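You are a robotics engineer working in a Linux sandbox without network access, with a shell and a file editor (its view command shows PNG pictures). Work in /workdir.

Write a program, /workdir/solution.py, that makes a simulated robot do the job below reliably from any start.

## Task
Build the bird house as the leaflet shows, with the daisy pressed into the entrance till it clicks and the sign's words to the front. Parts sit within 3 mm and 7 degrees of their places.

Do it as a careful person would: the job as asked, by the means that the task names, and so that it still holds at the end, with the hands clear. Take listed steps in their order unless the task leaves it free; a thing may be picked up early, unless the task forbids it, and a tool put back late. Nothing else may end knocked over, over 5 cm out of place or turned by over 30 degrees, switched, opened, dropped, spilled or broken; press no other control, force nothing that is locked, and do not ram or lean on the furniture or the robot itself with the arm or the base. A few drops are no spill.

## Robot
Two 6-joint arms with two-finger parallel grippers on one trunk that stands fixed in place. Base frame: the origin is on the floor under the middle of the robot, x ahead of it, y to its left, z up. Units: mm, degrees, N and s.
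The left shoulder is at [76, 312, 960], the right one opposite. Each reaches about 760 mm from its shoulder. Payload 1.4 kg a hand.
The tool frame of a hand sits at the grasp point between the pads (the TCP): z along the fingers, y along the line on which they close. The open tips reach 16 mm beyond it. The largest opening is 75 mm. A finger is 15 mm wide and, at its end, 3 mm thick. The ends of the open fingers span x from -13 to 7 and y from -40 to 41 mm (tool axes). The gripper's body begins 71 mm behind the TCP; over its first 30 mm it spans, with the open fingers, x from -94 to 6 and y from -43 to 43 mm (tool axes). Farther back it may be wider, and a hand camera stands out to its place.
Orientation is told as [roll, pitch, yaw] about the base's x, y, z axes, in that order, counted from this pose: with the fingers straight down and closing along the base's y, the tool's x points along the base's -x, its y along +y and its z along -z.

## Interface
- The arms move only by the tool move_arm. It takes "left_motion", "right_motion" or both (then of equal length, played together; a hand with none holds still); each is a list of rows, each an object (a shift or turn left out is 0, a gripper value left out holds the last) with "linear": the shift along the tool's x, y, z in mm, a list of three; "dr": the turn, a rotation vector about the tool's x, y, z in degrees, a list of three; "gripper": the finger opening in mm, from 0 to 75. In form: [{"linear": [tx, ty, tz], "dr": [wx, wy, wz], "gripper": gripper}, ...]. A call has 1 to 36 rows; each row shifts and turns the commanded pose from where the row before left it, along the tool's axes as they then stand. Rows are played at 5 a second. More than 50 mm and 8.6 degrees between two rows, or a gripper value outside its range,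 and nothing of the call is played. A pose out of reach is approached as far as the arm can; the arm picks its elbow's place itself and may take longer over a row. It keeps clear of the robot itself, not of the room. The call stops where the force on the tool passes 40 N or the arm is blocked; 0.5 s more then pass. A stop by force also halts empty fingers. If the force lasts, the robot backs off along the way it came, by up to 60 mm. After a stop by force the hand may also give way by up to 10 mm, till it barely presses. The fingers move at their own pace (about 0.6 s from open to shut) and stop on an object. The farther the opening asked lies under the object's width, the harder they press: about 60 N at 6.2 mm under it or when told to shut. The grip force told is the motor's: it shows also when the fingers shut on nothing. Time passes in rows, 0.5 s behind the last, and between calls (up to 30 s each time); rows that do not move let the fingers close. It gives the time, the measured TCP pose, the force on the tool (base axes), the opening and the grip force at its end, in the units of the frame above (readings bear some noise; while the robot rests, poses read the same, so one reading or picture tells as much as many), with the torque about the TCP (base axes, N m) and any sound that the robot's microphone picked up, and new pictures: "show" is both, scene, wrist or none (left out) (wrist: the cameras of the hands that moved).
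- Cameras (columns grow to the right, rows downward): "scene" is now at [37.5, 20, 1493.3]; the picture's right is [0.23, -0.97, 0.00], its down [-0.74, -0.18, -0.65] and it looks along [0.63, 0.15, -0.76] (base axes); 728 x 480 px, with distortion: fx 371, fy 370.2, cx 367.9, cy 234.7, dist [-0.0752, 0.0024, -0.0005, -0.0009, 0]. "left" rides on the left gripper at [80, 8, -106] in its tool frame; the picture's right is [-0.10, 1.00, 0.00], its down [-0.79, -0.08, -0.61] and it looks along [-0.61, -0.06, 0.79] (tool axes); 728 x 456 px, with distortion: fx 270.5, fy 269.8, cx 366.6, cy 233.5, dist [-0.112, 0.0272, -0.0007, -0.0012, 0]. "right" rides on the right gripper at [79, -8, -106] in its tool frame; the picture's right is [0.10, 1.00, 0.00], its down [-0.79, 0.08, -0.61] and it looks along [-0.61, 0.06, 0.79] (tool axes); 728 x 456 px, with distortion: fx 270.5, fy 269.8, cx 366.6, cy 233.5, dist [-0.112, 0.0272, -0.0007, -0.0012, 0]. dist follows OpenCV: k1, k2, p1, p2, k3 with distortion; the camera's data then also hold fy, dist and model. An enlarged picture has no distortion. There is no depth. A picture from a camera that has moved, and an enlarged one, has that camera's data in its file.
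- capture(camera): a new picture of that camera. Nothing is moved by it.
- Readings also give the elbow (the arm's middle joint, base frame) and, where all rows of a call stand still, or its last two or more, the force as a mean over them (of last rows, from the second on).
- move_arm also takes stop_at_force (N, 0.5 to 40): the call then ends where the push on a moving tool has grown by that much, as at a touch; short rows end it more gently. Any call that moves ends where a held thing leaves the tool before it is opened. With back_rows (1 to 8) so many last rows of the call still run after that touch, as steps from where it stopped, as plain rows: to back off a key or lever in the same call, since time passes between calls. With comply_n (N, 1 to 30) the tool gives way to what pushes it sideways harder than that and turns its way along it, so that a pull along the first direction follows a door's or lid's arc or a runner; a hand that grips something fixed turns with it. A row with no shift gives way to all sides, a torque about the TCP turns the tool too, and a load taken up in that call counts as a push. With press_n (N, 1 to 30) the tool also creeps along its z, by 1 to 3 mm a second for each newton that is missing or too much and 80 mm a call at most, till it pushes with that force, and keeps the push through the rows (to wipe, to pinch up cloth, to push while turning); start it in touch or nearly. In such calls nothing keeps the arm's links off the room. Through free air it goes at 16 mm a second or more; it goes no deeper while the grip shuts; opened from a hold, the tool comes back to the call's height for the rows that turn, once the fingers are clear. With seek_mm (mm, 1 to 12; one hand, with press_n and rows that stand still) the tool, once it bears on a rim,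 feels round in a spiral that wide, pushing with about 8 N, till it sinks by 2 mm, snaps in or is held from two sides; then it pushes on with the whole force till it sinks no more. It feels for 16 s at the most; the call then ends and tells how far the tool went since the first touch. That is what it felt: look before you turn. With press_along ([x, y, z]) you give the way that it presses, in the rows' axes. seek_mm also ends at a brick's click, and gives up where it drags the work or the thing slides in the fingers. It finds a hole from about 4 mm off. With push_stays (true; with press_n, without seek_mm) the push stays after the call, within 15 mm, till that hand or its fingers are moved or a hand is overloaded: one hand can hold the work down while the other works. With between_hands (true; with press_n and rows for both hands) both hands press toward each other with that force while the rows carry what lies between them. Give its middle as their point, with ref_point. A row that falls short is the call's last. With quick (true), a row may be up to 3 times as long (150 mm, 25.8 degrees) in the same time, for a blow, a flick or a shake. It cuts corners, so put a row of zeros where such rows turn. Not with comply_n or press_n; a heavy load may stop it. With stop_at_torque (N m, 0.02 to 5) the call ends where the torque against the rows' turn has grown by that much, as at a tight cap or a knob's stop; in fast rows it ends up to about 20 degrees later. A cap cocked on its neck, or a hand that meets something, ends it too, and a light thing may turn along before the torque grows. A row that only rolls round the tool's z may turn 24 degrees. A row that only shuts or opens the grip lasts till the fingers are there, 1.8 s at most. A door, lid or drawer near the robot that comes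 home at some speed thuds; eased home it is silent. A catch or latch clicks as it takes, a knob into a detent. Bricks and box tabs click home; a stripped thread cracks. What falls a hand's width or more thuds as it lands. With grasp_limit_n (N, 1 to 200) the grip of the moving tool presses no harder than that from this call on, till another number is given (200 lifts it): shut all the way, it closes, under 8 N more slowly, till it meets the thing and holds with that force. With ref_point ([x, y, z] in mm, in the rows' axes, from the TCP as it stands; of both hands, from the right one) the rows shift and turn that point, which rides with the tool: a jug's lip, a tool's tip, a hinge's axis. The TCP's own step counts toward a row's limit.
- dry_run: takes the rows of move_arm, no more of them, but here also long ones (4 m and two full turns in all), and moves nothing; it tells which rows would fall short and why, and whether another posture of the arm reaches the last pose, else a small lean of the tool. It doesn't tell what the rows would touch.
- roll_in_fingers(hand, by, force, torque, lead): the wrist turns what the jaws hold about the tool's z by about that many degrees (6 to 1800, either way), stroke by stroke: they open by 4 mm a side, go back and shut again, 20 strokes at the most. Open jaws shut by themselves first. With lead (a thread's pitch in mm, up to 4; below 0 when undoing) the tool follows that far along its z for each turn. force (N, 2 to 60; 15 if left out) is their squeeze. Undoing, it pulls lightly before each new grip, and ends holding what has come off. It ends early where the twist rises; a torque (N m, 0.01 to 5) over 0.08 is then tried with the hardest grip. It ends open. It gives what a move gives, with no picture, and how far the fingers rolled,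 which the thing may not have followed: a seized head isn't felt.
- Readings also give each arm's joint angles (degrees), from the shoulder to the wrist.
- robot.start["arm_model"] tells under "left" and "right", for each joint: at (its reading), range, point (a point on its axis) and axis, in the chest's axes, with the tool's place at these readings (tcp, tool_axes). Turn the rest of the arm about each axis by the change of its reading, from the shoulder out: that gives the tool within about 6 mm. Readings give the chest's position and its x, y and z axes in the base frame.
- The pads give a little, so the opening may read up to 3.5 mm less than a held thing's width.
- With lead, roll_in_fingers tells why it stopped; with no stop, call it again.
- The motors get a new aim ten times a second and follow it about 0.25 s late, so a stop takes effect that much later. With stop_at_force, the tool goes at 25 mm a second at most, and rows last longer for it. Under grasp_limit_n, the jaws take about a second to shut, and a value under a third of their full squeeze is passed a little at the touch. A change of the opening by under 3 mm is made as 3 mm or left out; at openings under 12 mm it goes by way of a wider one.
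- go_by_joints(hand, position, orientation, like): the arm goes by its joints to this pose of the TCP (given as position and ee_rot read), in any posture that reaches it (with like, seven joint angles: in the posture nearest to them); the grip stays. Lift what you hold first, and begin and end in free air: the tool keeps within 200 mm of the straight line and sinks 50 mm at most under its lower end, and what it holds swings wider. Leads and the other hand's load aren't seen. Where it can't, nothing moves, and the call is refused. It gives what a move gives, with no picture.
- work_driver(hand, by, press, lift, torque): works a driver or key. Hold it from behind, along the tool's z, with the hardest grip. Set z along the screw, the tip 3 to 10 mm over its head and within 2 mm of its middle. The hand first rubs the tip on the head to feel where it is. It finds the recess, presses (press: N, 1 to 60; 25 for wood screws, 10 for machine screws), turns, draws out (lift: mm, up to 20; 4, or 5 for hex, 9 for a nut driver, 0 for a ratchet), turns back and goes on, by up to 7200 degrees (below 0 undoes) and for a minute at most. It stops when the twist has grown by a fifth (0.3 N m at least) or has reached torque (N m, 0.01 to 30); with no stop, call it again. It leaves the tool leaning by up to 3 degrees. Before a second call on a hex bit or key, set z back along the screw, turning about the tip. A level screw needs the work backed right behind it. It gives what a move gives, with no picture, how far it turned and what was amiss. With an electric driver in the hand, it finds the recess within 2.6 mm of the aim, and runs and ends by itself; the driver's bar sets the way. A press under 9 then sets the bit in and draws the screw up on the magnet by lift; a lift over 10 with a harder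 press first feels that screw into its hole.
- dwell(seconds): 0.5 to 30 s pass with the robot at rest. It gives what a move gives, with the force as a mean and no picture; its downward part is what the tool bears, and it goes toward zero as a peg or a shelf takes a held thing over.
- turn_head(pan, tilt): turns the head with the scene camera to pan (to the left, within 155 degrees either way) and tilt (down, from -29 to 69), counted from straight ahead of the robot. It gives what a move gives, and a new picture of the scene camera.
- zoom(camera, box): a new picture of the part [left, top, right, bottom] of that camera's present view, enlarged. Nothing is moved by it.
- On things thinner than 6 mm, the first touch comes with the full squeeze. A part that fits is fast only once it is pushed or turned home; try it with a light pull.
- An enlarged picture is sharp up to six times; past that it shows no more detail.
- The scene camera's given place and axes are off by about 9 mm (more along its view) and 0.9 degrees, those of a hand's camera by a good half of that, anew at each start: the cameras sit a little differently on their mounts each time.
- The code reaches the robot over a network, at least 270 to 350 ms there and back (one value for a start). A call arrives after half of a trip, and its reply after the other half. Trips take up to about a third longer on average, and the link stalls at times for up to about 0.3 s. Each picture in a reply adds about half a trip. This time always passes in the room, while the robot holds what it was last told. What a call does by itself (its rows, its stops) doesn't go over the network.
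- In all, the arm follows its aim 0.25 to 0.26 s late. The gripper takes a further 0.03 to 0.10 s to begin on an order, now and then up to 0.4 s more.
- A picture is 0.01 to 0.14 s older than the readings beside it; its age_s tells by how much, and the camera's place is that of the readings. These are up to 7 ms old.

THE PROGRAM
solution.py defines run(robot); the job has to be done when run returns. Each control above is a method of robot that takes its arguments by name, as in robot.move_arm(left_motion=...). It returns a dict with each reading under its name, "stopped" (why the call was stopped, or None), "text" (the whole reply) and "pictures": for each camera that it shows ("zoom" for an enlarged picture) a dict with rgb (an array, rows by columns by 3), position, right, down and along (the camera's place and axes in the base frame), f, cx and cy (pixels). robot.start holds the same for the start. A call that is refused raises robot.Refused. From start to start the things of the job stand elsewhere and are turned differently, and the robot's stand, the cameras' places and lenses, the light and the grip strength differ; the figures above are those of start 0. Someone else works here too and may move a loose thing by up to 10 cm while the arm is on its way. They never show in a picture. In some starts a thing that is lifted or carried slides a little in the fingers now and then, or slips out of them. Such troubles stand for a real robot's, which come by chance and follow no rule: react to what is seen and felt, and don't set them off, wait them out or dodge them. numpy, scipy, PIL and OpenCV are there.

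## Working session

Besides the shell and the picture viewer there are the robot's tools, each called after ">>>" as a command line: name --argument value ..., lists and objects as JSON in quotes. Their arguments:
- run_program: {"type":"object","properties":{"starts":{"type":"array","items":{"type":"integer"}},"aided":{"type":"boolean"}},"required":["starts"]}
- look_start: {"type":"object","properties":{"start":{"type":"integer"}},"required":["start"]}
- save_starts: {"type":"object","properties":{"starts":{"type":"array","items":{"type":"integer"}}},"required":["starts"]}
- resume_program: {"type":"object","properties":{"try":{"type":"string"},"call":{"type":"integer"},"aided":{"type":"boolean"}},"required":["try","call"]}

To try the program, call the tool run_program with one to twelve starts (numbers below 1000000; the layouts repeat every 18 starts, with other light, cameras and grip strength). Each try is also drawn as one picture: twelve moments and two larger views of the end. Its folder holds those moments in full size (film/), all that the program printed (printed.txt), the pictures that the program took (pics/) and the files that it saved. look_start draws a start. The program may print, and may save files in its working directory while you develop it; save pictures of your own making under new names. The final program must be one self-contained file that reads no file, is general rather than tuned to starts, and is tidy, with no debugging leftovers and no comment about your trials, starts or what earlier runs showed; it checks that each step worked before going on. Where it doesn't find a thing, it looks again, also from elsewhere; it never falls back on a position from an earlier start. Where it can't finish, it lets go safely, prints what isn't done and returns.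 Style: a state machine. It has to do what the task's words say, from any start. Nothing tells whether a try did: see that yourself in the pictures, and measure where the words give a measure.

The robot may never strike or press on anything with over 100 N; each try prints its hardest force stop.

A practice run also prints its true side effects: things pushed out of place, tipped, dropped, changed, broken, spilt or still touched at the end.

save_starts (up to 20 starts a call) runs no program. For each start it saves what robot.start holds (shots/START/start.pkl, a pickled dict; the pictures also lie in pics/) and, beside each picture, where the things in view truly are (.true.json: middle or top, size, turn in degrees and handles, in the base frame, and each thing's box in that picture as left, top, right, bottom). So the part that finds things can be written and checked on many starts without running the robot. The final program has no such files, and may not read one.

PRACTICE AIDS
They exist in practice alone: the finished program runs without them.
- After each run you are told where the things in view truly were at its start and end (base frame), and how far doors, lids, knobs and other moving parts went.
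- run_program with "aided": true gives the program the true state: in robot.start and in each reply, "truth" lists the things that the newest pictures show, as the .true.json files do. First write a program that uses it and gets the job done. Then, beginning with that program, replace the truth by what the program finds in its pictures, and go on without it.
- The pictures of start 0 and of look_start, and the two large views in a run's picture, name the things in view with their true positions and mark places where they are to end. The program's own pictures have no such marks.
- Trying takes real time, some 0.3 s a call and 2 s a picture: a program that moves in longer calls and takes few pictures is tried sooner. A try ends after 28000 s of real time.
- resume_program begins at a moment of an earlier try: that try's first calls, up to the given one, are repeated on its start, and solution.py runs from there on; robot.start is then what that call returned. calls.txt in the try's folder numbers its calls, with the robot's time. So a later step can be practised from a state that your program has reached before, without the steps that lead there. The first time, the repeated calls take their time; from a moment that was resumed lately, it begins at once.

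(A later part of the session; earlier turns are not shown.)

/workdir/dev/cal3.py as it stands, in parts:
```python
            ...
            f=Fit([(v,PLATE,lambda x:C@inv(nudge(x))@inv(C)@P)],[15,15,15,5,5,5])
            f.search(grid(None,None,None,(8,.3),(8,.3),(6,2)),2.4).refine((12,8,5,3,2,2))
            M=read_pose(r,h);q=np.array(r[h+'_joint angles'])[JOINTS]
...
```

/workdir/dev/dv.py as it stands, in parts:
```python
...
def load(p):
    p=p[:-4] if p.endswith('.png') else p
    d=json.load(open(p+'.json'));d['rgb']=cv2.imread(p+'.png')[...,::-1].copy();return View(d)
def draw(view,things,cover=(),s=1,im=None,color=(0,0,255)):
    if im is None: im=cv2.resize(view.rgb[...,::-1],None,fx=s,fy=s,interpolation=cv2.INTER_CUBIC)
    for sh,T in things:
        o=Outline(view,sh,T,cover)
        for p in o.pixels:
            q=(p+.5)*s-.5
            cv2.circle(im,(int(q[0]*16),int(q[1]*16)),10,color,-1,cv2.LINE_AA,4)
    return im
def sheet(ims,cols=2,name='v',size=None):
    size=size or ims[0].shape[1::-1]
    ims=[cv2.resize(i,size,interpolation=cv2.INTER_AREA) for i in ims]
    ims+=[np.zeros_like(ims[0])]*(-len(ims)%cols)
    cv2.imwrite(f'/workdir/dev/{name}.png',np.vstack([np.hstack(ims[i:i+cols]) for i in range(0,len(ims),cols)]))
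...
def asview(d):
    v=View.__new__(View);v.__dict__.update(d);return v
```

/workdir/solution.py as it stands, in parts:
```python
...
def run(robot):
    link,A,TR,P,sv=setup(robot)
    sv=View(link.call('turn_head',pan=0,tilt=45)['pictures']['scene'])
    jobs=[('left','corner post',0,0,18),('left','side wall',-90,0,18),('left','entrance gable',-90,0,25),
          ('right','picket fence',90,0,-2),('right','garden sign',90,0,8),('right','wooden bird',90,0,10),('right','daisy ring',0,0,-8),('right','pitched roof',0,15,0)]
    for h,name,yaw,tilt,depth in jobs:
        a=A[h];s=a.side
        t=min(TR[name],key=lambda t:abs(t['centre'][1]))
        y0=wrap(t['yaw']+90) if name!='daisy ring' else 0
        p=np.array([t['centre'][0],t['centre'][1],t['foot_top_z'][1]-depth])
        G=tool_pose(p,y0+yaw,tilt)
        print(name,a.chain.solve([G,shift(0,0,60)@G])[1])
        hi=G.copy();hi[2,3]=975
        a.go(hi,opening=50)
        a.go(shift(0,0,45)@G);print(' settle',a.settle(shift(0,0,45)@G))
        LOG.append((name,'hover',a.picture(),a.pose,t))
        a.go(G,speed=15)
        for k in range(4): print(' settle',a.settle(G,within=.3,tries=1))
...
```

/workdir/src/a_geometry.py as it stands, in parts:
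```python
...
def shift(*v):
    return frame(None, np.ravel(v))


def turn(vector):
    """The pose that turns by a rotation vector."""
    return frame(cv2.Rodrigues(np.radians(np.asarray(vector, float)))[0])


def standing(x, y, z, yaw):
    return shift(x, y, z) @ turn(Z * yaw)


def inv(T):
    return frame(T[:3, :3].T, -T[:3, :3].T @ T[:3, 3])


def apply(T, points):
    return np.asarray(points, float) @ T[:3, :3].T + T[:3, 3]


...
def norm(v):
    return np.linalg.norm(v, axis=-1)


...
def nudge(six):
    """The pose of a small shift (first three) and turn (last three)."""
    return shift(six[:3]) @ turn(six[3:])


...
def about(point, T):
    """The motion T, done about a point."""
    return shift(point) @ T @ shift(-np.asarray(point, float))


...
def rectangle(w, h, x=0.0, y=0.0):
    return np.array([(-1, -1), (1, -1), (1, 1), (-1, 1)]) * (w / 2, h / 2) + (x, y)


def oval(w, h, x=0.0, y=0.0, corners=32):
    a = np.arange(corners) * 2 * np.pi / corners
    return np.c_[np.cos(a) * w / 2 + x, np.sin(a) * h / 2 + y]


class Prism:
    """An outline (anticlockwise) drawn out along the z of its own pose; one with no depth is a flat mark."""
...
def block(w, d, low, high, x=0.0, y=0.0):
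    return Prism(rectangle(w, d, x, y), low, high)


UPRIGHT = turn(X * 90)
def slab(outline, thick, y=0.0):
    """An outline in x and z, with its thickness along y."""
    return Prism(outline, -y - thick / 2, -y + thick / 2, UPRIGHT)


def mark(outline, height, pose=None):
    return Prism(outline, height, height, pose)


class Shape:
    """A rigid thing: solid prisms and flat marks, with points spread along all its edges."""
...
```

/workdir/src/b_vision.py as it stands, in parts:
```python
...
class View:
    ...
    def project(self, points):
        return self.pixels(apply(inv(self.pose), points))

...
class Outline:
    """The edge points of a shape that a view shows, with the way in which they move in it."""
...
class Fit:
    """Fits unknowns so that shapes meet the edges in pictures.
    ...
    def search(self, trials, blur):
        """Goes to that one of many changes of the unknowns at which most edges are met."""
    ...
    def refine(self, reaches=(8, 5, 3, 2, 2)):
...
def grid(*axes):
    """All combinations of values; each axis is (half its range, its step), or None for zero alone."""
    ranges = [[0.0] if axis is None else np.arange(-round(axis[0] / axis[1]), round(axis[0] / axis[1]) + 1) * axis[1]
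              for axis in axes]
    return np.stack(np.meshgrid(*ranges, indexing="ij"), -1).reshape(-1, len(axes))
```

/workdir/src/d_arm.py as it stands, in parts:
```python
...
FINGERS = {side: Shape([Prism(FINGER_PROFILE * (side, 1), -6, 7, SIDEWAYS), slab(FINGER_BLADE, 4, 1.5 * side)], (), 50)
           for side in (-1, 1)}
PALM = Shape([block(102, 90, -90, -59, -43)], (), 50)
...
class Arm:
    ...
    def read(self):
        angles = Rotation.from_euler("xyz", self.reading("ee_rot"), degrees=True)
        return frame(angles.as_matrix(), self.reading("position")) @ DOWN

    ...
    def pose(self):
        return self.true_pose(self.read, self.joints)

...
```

```bash
cd /workdir && cat > src/c_parts.py <<'E'


# ---------------------------------------------------------------- the kit
# Each part has x to its right and y to its back, and its origin where it bears on what carries it.

def mirrored(half):
    """A whole outline from its right half, which is listed from the bottom up."""
    return list(half) + [(-x, z) for x, z in half[::-1] if x]


def peg(width, thick, length, taper=0.8):
    return slab(mirrored([(width / 2 - taper, -length), (width / 2, 2.5 - length), (width / 2, 0)]), thick)


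def on_faces(outline, thick):
    return [mark(outline, side * thick / 2, UPRIGHT) for side in (-1, 1)]


POST_HOLES = [(42, 64), (-42, 64), (42, -20), (-42, -20)]
PLATE = Shape([block(200, 160, -16, 0)],
              [mark(rectangle(13, 13, x, y), 0) for x, y in POST_HOLES]
              + [mark(rectangle(41, 5, x, -68), 0) for x in (-60, 60)] + [mark(rectangle(9, 5, -73.5, -46), 0)]
              + [mark(oval(24, 13, x, y, 20), 0) for x, y in ((2, -38), (-2, -54), (2, -70))])

POST_SIDE = np.array([(10, -10, 0), (10, -2.6, 0), (5.7, -2.6, 0), (5.7, 2.6, 0), (10, 2.6, 0)])
POST = Shape([Prism(np.concatenate([apply(turn(Z * 90 * k), POST_SIDE)[:, :2] for k in range(4)]), 0, 100),
              peg(12, 12, 11)], (), 2.5)
WALL = Shape([slab(mirrored([(34, 0), (35.5, 3), (35.5, 97), (34, 100)]), 4)], (), 2.5)
GABLE_OUTLINE = mirrored([(34, 0), (35.5, 3), (35.5, 119), (0, 154)])
GABLE = Shape([slab(GABLE_OUTLINE, 4)], (), 2.5)
ENTRANCE_HEIGHT = 84
ENTRANCE = Shape([slab(GABLE_OUTLINE, 4)],
                 [ring for size in (25, 39) for ring in on_faces(oval(size, size, 0, ENTRANCE_HEIGHT), 4)], 2.5)
PICKET = np.array(mirrored([(5, 0), (5, 33), (0, 40)]))
FENCE = Shape([slab(PICKET + (x, 0), 5) for x in (-24, -8, 8, 24)]
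              + [block(64, 4, low, low + 7) for low in (0, 20)] + [peg(40, 4, 11)], (), 1.5)
SIGN = Shape([peg(8, 4, 12), block(15, 11, 0, 4), block(12, 4, 4, 46), slab(oval(48, 32, 0, 60), 6)], (), 1.5)
BIRD = Shape([peg(6, 6, 12), Prism(oval(12, 12, corners=16), 0, 4), slab(oval(31, 22, 0, 14), 14),
              slab(oval(15, 15, 13, 26), 12), slab([(20, 24), (27, 26), (20, 28.5)], 5),
              slab([(-13, 13), (-9, 21), (-22, 31), (-26, 25)], 5)], (), 1.2)
PETAL = oval(16, 12, 19, 0, 16)
DAISY = Shape([Prism(oval(24, 24), -9, 0), Prism(oval(28, 28), 0, 15)]
              + [Prism(PETAL, 0, 4, turn(Z * 45 * k)) for k in range(8)], [mark(oval(16, 16), 15)], 1.5)
ROOF_SLOPE = [(0, 0), (66, -66), (69.5, -62.5), (3.5, 3.5)]
ROOF = Shape([slab(ROOF_SLOPE, 122), slab([(-x, z) for x, z in ROOF_SLOPE[::-1]], 122), block(14, 122, 2, 26),
              block(14, 78, -22, -10)], [mark(rectangle(7, 7), 26)])
E
cat > dev/meas.py <<'E'
exec(open('/workdir/dev/dv.py').read())
L=pickle.load(open('/workdir/runs/006_start3/log.pkl','rb'))
def rect(v,T,x0,x1,z0,z1,y,s=8,sh=None):
    xs=np.arange(x0,x1,1/s)+.5/s;zs=np.arange(z1,z0,-1/s)-.5/s
    G=np.stack(np.meshgrid(xs,zs),-1)
    P=np.stack([G[...,0],np.full(G.shape[:2],y),G[...,1]],-1)
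    px=v.project(apply(T,P)).astype(np.float32)
    im=cv2.remap(v.rgb[...,::-1],px,None,cv2.INTER_CUBIC)
    im=(255*(im/255.)**2.2).astype(np.uint8)
    for x in range(int(np.ceil(x0/5))*5,x1,5):
        for z in range(int(np.ceil(z0/5))*5,z1,5):
            cv2.circle(im,(int((x-x0)*s),int((z1-z)*s)),2 if x%10==0 and z%10==0 else 1,(255,0,0),-1)
        if x%10==0: cv2.putText(im,str(x),(int((x-x0)*s)-8,12),0,.4,(255,0,0))
    for z in range(int(np.ceil(z0/10))*10,z1,10): cv2.putText(im,str(z),(0,int((z1-z)*s)+4),0,.4,(255,0,0))
    if sh is not None:
        o=Outline(v,sh,T);e=apply(inv(T),v.pose[:3,3]);d=o.points-e
        q=e+d*((y-e[1])/d[:,1])[:,None]
        for p in q: cv2.circle(im,(int((p[0]-x0)*s*16),int((z1-p[2])*s*16)),14,(0,0,255),-1,cv2.LINE_AA,4)
    return im
SH={'corner post':(POST,-11,100),'side wall':(WALL,0,100),'entrance gable':(ENTRANCE,0,154),'picket fence':(FENCE,-11,40),'garden sign':(SIGN,-12,76),'wooden bird':(BIRD,-12,33),'daisy ring':(DAISY,-9,15),'pitched roof':(ROOF,-66,26)}
POSE={}
for i in range(0,32,4):
    n,_,_,H0,t=L[i];sh,lo,hi=SH[n]
    P=standing(t['centre'][0],t['centre'][1],t['foot_top_z'][0]-lo,t['yaw'])
    # grasp relation: hover pose lowered
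    depth={'corner post':17,'side wall':17,'entrance gable':24,'picket fence':-3,'garden sign':7,'wooden bird':10,'daisy ring':-10,'pitched roof':-10}[n]
    Hg=H0.copy();Hg[2,3]=t['foot_top_z'][1]-depth
    G=inv(Hg)@P
    for j in (2,3):
        v=asview(L[i+j][2]);H=L[i+j][3]
        T0=H@G
        if n=='pitched roof': T0=H@about((0,0,12),turn(Y*ROOFT))@G if 'ROOFT' in globals() else T0
        cov=[(FINGERS[s],H@shift(0,s*3,0)) for s in (-1,1)]
        f=Fit([(v,sh,lambda x:T0@nudge(x))],[15,15,15,4,4,4])
        if j==2: f.search(grid((24,1),None,(24,1),None,(4,1),None),2.4)
        else: f.search(grid(None,(24,1),(24,1),(4,1),None,None),2.4)
        f.refine((16,12,8,5,3,2,2))
        POSE[i+j]=(v,T0@nudge(f.value),sh)
        print(n,j,f.value,round(f.support,2))
E
cat > dev/t1.py <<'E'
exec(open('/workdir/dev/meas.py').read())
sheet([draw(POSE[i][0],[(POSE[i][2],POSE[i][1])]) for i in sorted(POSE)],4,'v',(485,320))
E
python3 dev/t1.py
```

```text
corner post 2 [-1.27  3.07 14.41  1.27 -0.99 -0.04] 0.21
corner post 3 [ 0.28 -5.94 -1.49  0.26  0.58 -4.18] 0.36
side wall 2 [-14.76  -2.99   0.31   0.35   0.22   1.29] 0.77
side wall 3 [-8.67 13.02 -1.54  0.15  0.43  0.16] 0.85
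entrance gable 2 [-15.96  -5.8    1.32  -0.75   0.65  -0.26] 0.86
entrance gable 3 [-10.34  12.1   -0.4   -0.01   0.86   0.27] 0.79
picket fence 2 [12.53 -4.64  4.31 -0.79 -0.99  1.5 ] 0.67
picket fence 3 [-3.89 13.83 -1.6   0.67 -0.68  0.55] 0.47
garden sign 2 [15.82 -7.52 19.57  0.53 -1.83  0.1 ] 0.31
garden sign 3 [ 8.6  13.1   2.29  0.84 -1.07  0.59] 0.74
wooden bird 2 [ 0.08 -2.26 -1.2   1.11 -1.13 -0.7 ] 0.18
wooden bird 3 [-1.8  13.99  6.15  1.06  0.08  1.59] 0.4
daisy ring 2 [ 4.79  2.19  5.11 -3.79  0.39  1.18] 0.39
daisy ring 3 [-7.27  3.33  2.63 -3.84 -0.71  0.26] 0.48
pitched roof 2 [-19.01  -1.78   5.09  -1.25   2.73  -0.4 ] 0.58
pitched roof 3 [ 0.76  6.05  1.55  2.88 -1.33  0.32] 0.26
```

View /workdir/dev/v.png

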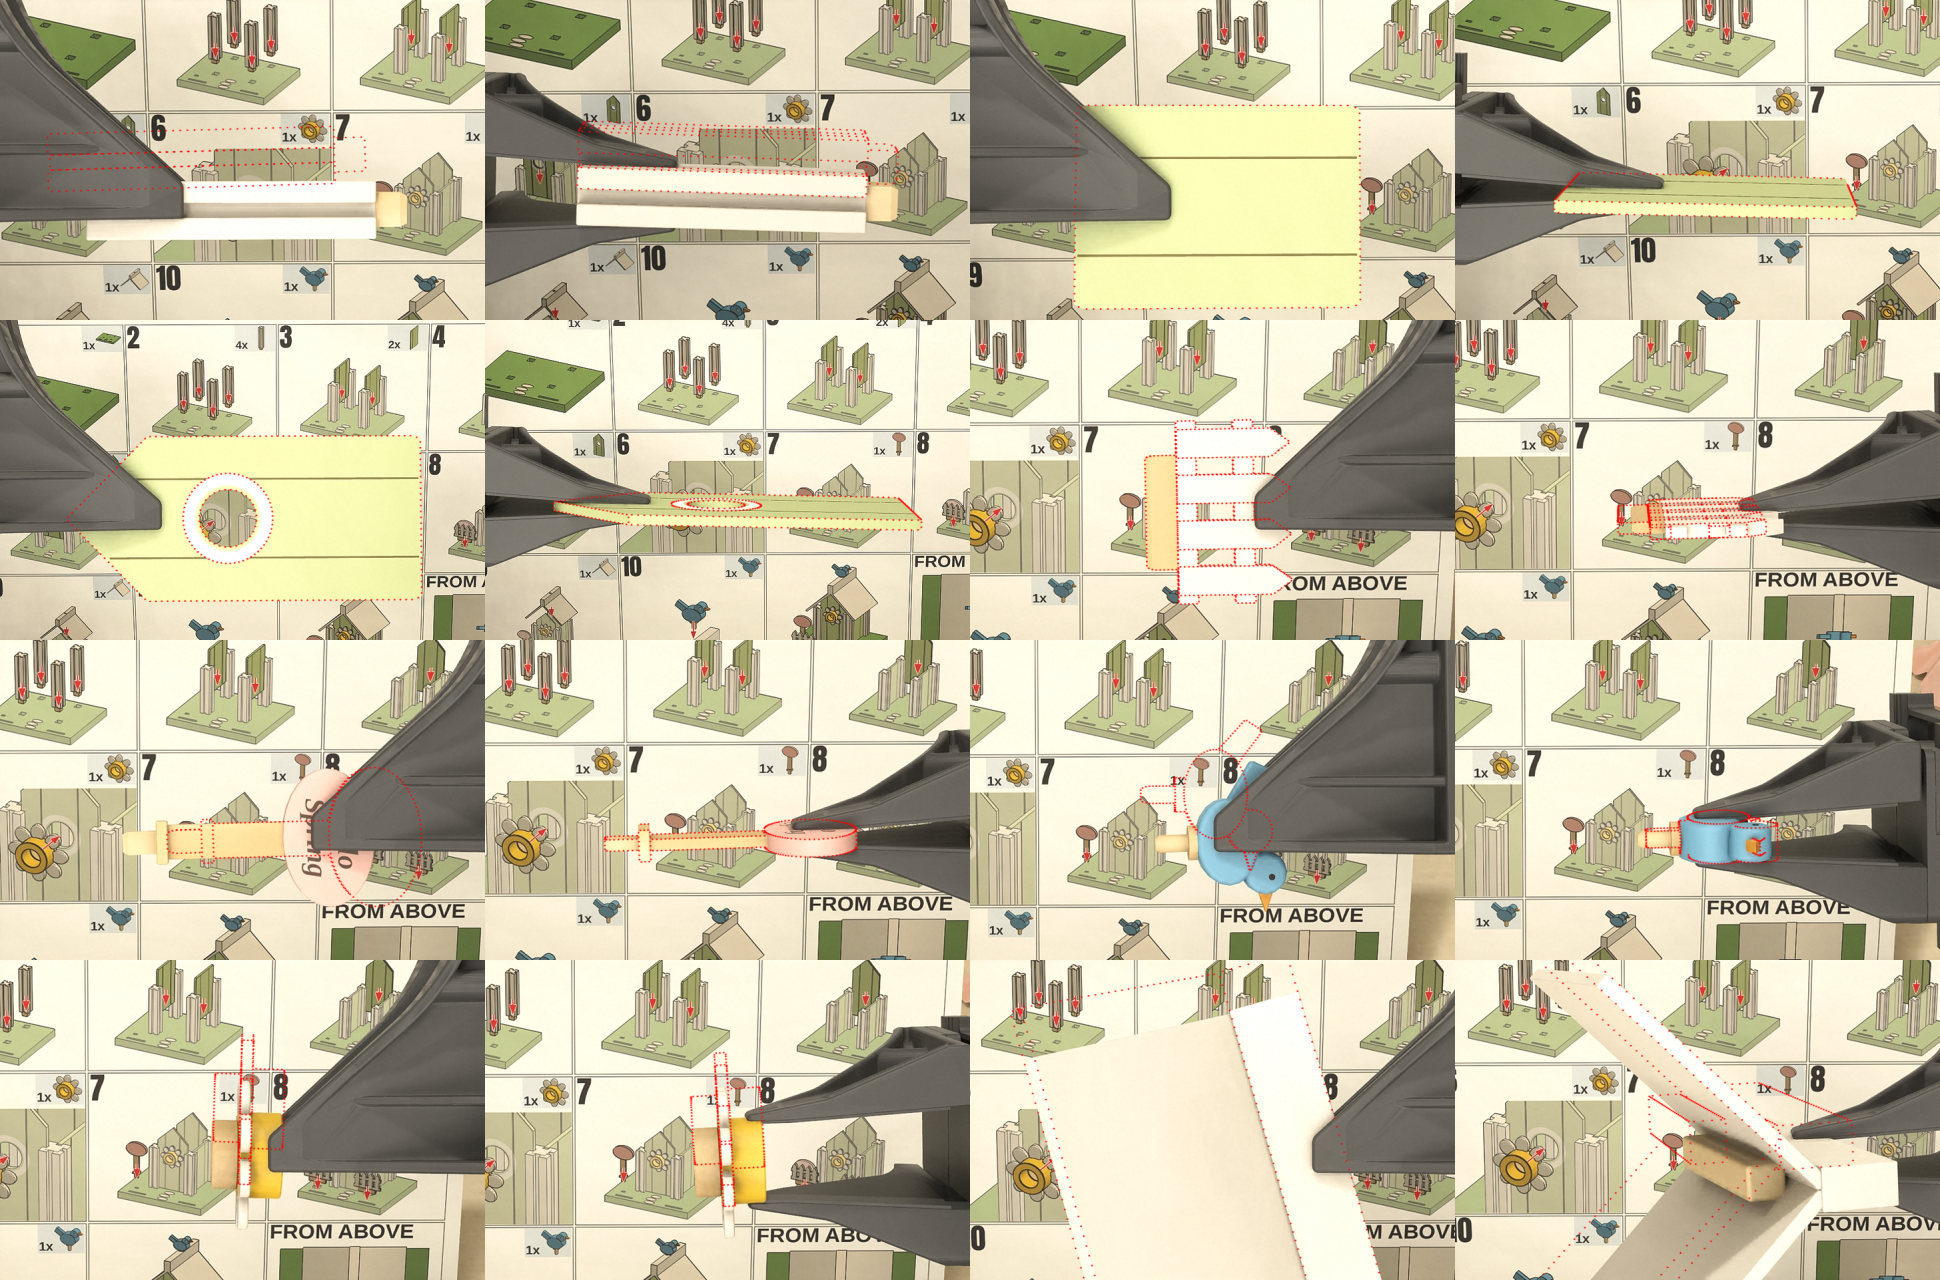

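```bash
cd /workdir && python3 - <<'E'
s=open('dev/meas.py').read()
s=s.replace("        T0=H@G\n","        v.pose=v.pose@shift(0,-15,0);T0=H@G\n")
s=s.replace("        if n=='pitched roof': T0=H@about((0,0,12),turn(Y*ROOFT))@G if 'ROOFT' in globals() else T0\n","        if n=='pitched roof': T0=H@about((0,0,12),turn(Y*-17))@G\n")
s=s.replace("(24,1)","(7,.5)").replace("f=Fit([(v,sh,lambda x:T0@nudge(x))],[15,15,15,4,4,4])","f=Fit([(v,sh,lambda x:T0@nudge(x),cov)],[5,5,5,4,4,4])").replace("(16,12,8,5,3,2,2)","(12,8,5,3,2,2)")
open('dev/meas.py','w').write(s)
E
cat > dev/t1.py <<'E'
exec(open('/workdir/dev/meas.py').read())
def R(i,x0,x1,z0,z1,y,s,rot=0):
    v,T,sh=POSE[i]
    if rot: 
        e=apply(inv(T),v.pose[:3,3]);T2=T@turn(Z*rot)
        return rect(v,T2,x0,x1,z0,z1,y*np.sign(apply(inv(T2),v.pose[:3,3])[1]),s)
    return rect(v,T,x0,x1,z0,z1,y*np.sign(apply(inv(T),v.pose[:3,3])[1]),s,sh)
ims=[R(2,-15,15,-15,35,10,12),R(6,-40,-10,-5,45,2,12),R(14,-36,36,-15,45,2.5,10),R(22,-30,30,-15,35,7,12)]
ims2=[R(10,-40,40,55,155,2,7),R(18,-27,27,-15,85,3,7),R(26,-30,30,-15,20,0,12)]
def row(ims):
    h=max(i.shape[0] for i in ims);return np.hstack([np.pad(i,((0,h-i.shape[0]),(0,4),(0,0))) for i in ims])
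a,b=row(ims),row(ims2);w=max(a.shape[1],b.shape[1])
cv2.imwrite('dev/v.png',np.vstack([np.pad(i,((0,4),(0,w-i.shape[1]),(0,0))) for i in (a,b)]))
E
python3 dev/t1.py
```

```text
corner post 2 [ 3.32 -1.3   0.39 -0.25  0.9   0.86] 0.77
corner post 3 [ 1.79 -4.26 -1.34 -0.02  0.49  0.57] 0.75
side wall 2 [ 0.2  -3.58  0.26  0.5   0.22  1.86] 0.8
side wall 3 [-7.56 -1.9  -1.22  0.16  0.44  0.16] 0.92
entrance gable 2 [-0.99 -6.36  1.09 -0.66  0.65 -0.19] 0.87
entrance gable 3 [-7.82 -2.66 -0.3  -0.02  0.79  0.23] 0.81
picket fence 2 [-2.39 -5.49  4.25 -2.55 -1.1   1.27] 0.69
picket fence 3 [ 2.66 -2.31  3.71  0.77 -0.76  0.37] 0.71
garden sign 2 [ 1.74 -3.27  3.73  3.52 -2.26 -1.1 ] 0.75
garden sign 3 [ 5.91 -1.62  2.66  1.01  0.02  0.73] 0.74
wooden bird 2 [ 1.97  2.33  3.39  1.76 -3.97  0.16] 0.62
wooden bird 3 [-2.72 -0.68  2.8  -0.11  0.45 -1.04] 0.47
daisy ring 2 [ 3.9   3.41  4.1  -1.82 -0.33 -1.54] 0.52
daisy ring 3 [-4.51  5.55  3.13 -2.7  -0.54 -1.09] 0.67
pitched roof 2 [ 1.45 -0.09  0.43 -0.05  0.65 -1.52] 0.19
pitched roof 3 [-0.66  0.89  5.95 -0.24 -1.49  0.5 ] 0.3
```

View /workdir/dev/v.png

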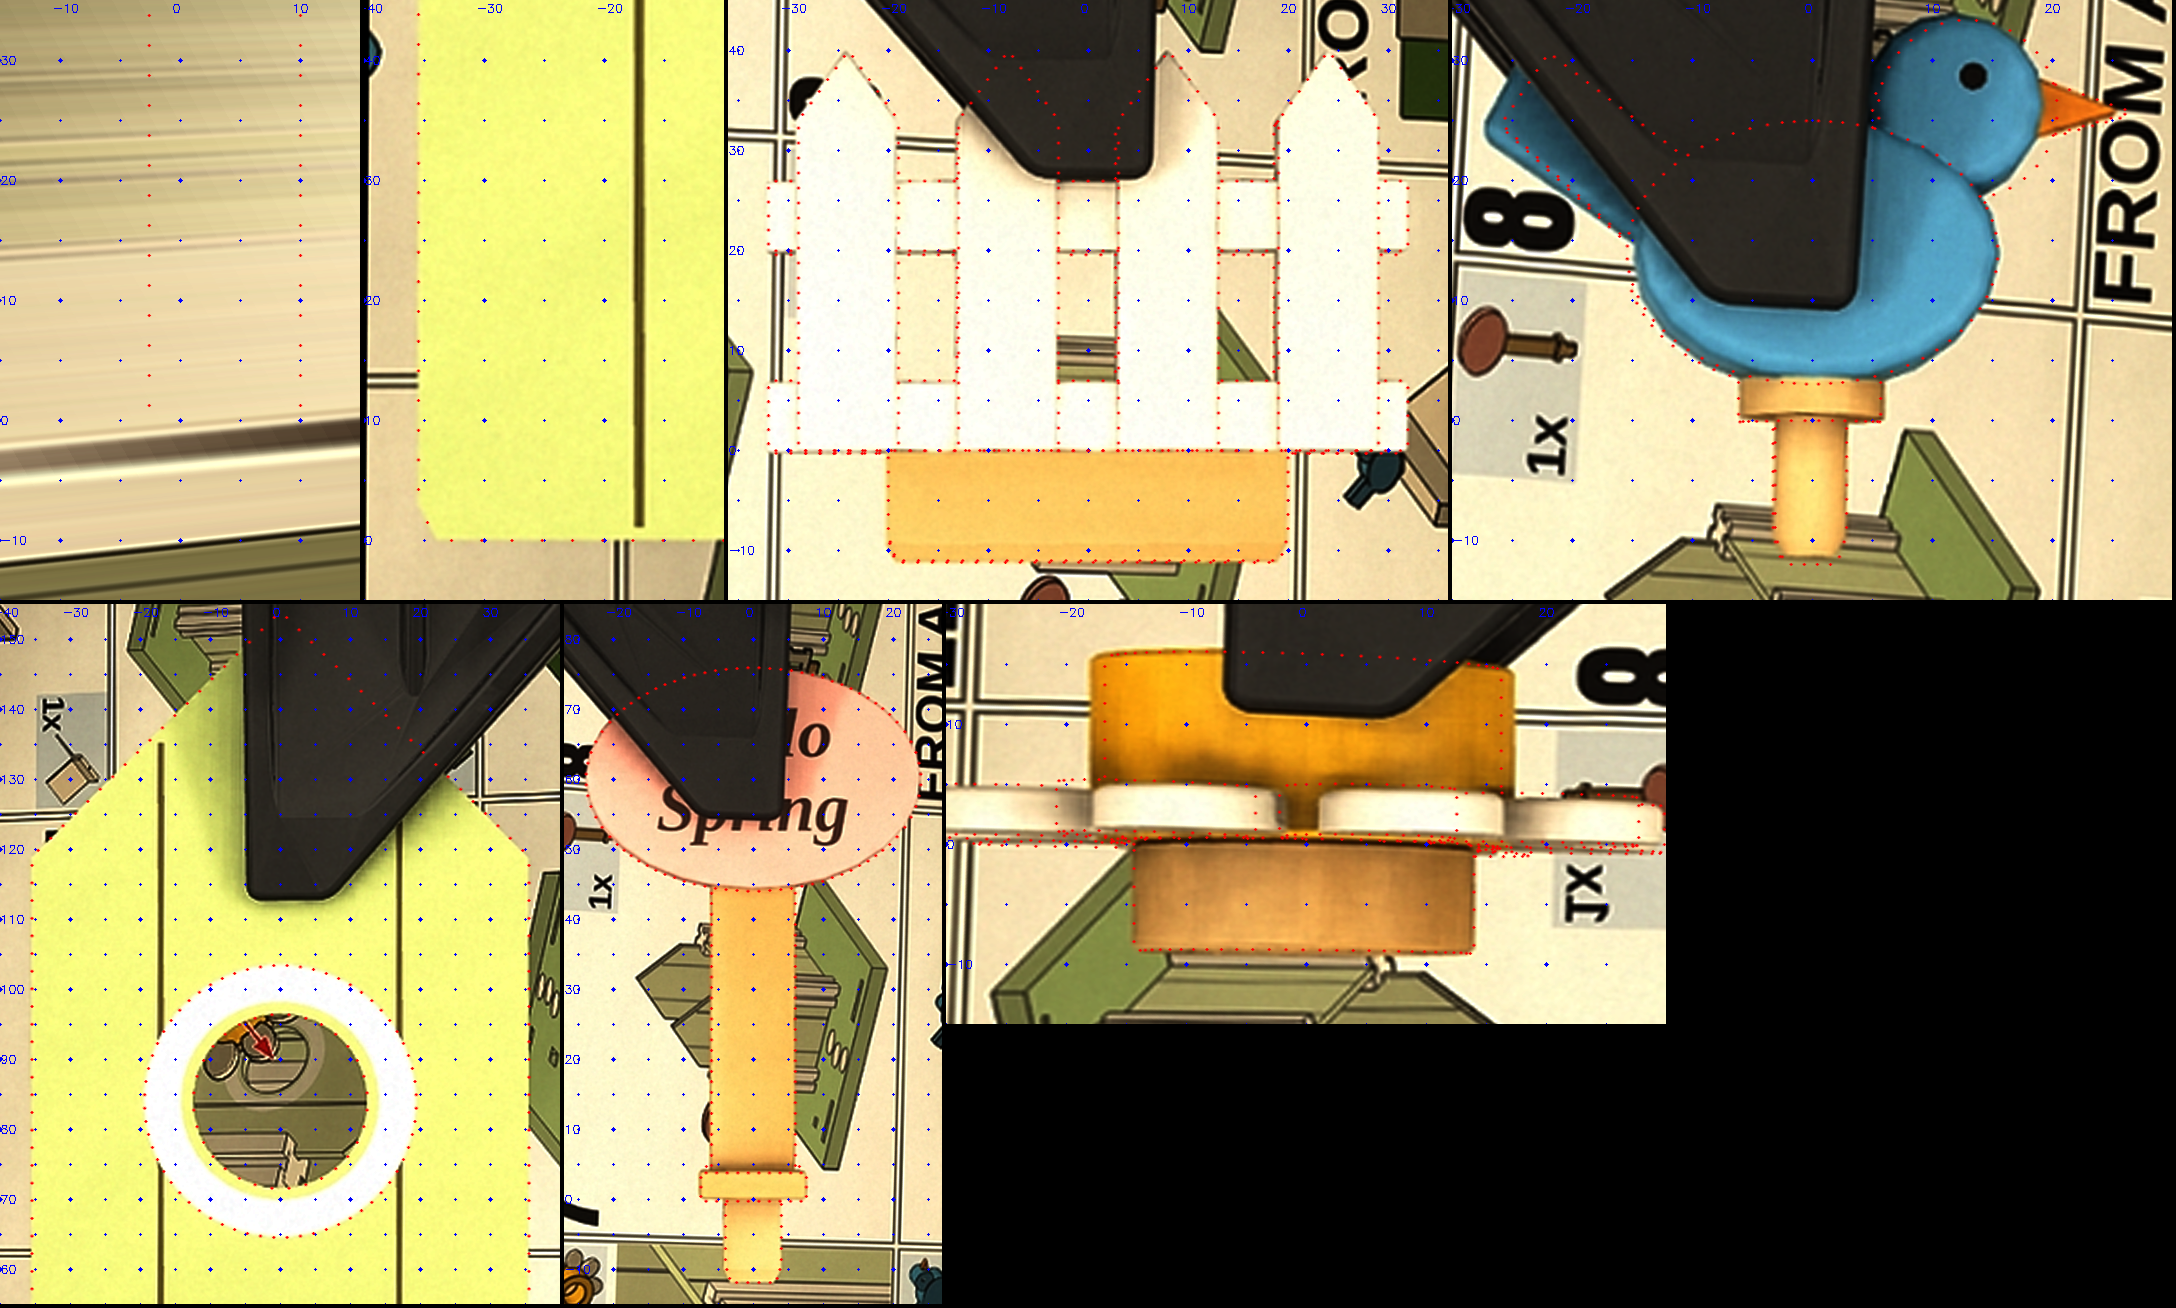

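```bash
cd /workdir && cat > dev/t1.py <<'E'
exec(open('/workdir/dev/meas.py').read())
ims=[]
for i in range(0,32,4):
    n,_,v,H0,t=L[i];sh,lo,hi=SH[n];v=asview(v)
    P=standing(t['centre'][0],t['centre'][1],t['foot_top_z'][0]-lo,t['yaw'])
    print(n,v.pose[:3,3],t)
    if np.linalg.norm(v.pose[:3,3])<200: v.pose=H0@v.pose
    f=Fit([(v,sh,lambda x:P@nudge(x),[(FINGERS[s],H0@shift(0,s*37,0)) for s in (-1,1)]+[(PALM,H0)])],[3,3,3,1,1,2]).refine((5,3,2,2))
    print(f.value,f.support)
    ims.append(draw(v,[(sh,P@nudge(f.value))],s=1.4))
sheet(ims[:4],2,'v');sheet(ims[4:],2,'v2')
E
python3 dev/t1.py | tail -16
```

```text
corner post [  79.01   13.52 -107.46] {'name': 'corner post', 'centre': [216.0, 206.0, 812.0], 'size': [20.0, 20.0, 111.0], 'yaw': -92.0, 'tilt': 0, 'foot_top_z': [757.0, 868.0]}
[-2.8  -3.13  0.58 -0.02  0.16 -0.63] 0.7748969844183944
side wall [  79.01   13.52 -107.46] {'name': 'side wall', 'centre': [307.0, 242.0, 806.0], 'size': [71.0, 100.0, 4.0], 'yaw': -92.0, 'tilt': 90, 'foot_top_z': [756.0, 856.0]}
[-1.8  -1.83 -0.7  -0.28 -0.01 -0.68] 0.7355179116048005
entrance gable [  79.01   13.52 -107.46] {'name': 'entrance gable', 'centre': [417.0, 238.0, 833.0], 'size': [71.0, 154.0, 4.0], 'yaw': -92.0, 'tilt': 90, 'foot_top_z': [756.0, 910.0]}
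[-2.99 -0.93 -1.08 -0.19 -0.05 -0.3 ] 0.7589428823409843
picket fence [ 82.38  -7.82 -99.78] {'name': 'picket fence', 'centre': [252.0, -172.0, 782.0], 'size': [64.0, 5.0, 51.0], 'yaw': -96.0, 'tilt': 0, 'foot_top_z': [757.0, 808.0]}
[ 0.82 -2.85 -0.11 -0.13 -0.03 -0.5 ] 0.7082623458765352
garden sign [ 82.38  -7.82 -99.78] {'name': 'garden sign', 'centre': [311.0, -360.0, 800.0], 'size': [48.0, 11.0, 88.0], 'yaw': -96.0, 'tilt': 0, 'foot_top_z': [756.0, 844.0]}
[ 1.46  1.05 -0.04 -0.16 -0.02 -0.2 ] 0.3462405030021919
wooden bird [ 82.38  -7.82 -99.78] {'name': 'wooden bird', 'centre': [425.0, -376.0, 779.0], 'size': [53.0, 14.0, 45.0], 'yaw': -96.0, 'tilt': 0, 'foot_top_z': [756.0, 801.0]}
[ 0.71 -1.08  0.81  0.05  0.08 -0.33] 0.580809167765819
daisy ring [ 82.38  -7.82 -99.78] {'name': 'daisy ring', 'centre': [325.0, -214.0, 768.0], 'size': [54.0, 54.0, 24.0], 'yaw': 32.0, 'tilt': 0, 'foot_top_z': [756.0, 780.0]}
[-0.28  0.15 -0.36  0.01  0.1   0.51] 0.22962465794662137
pitched roof [ 82.38  -7.82 -99.78] {'name': 'pitched roof', 'centre': [436.0, -233.0, 802.0], 'size': [139.0, 122.0, 92.0], 'yaw': -96.0, 'tilt': 0, 'foot_top_z': [756.0, 848.0]}
[-2.75  0.1  -3.23 -0.47 -0.92 -1.26] 0.7925053667932848
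```

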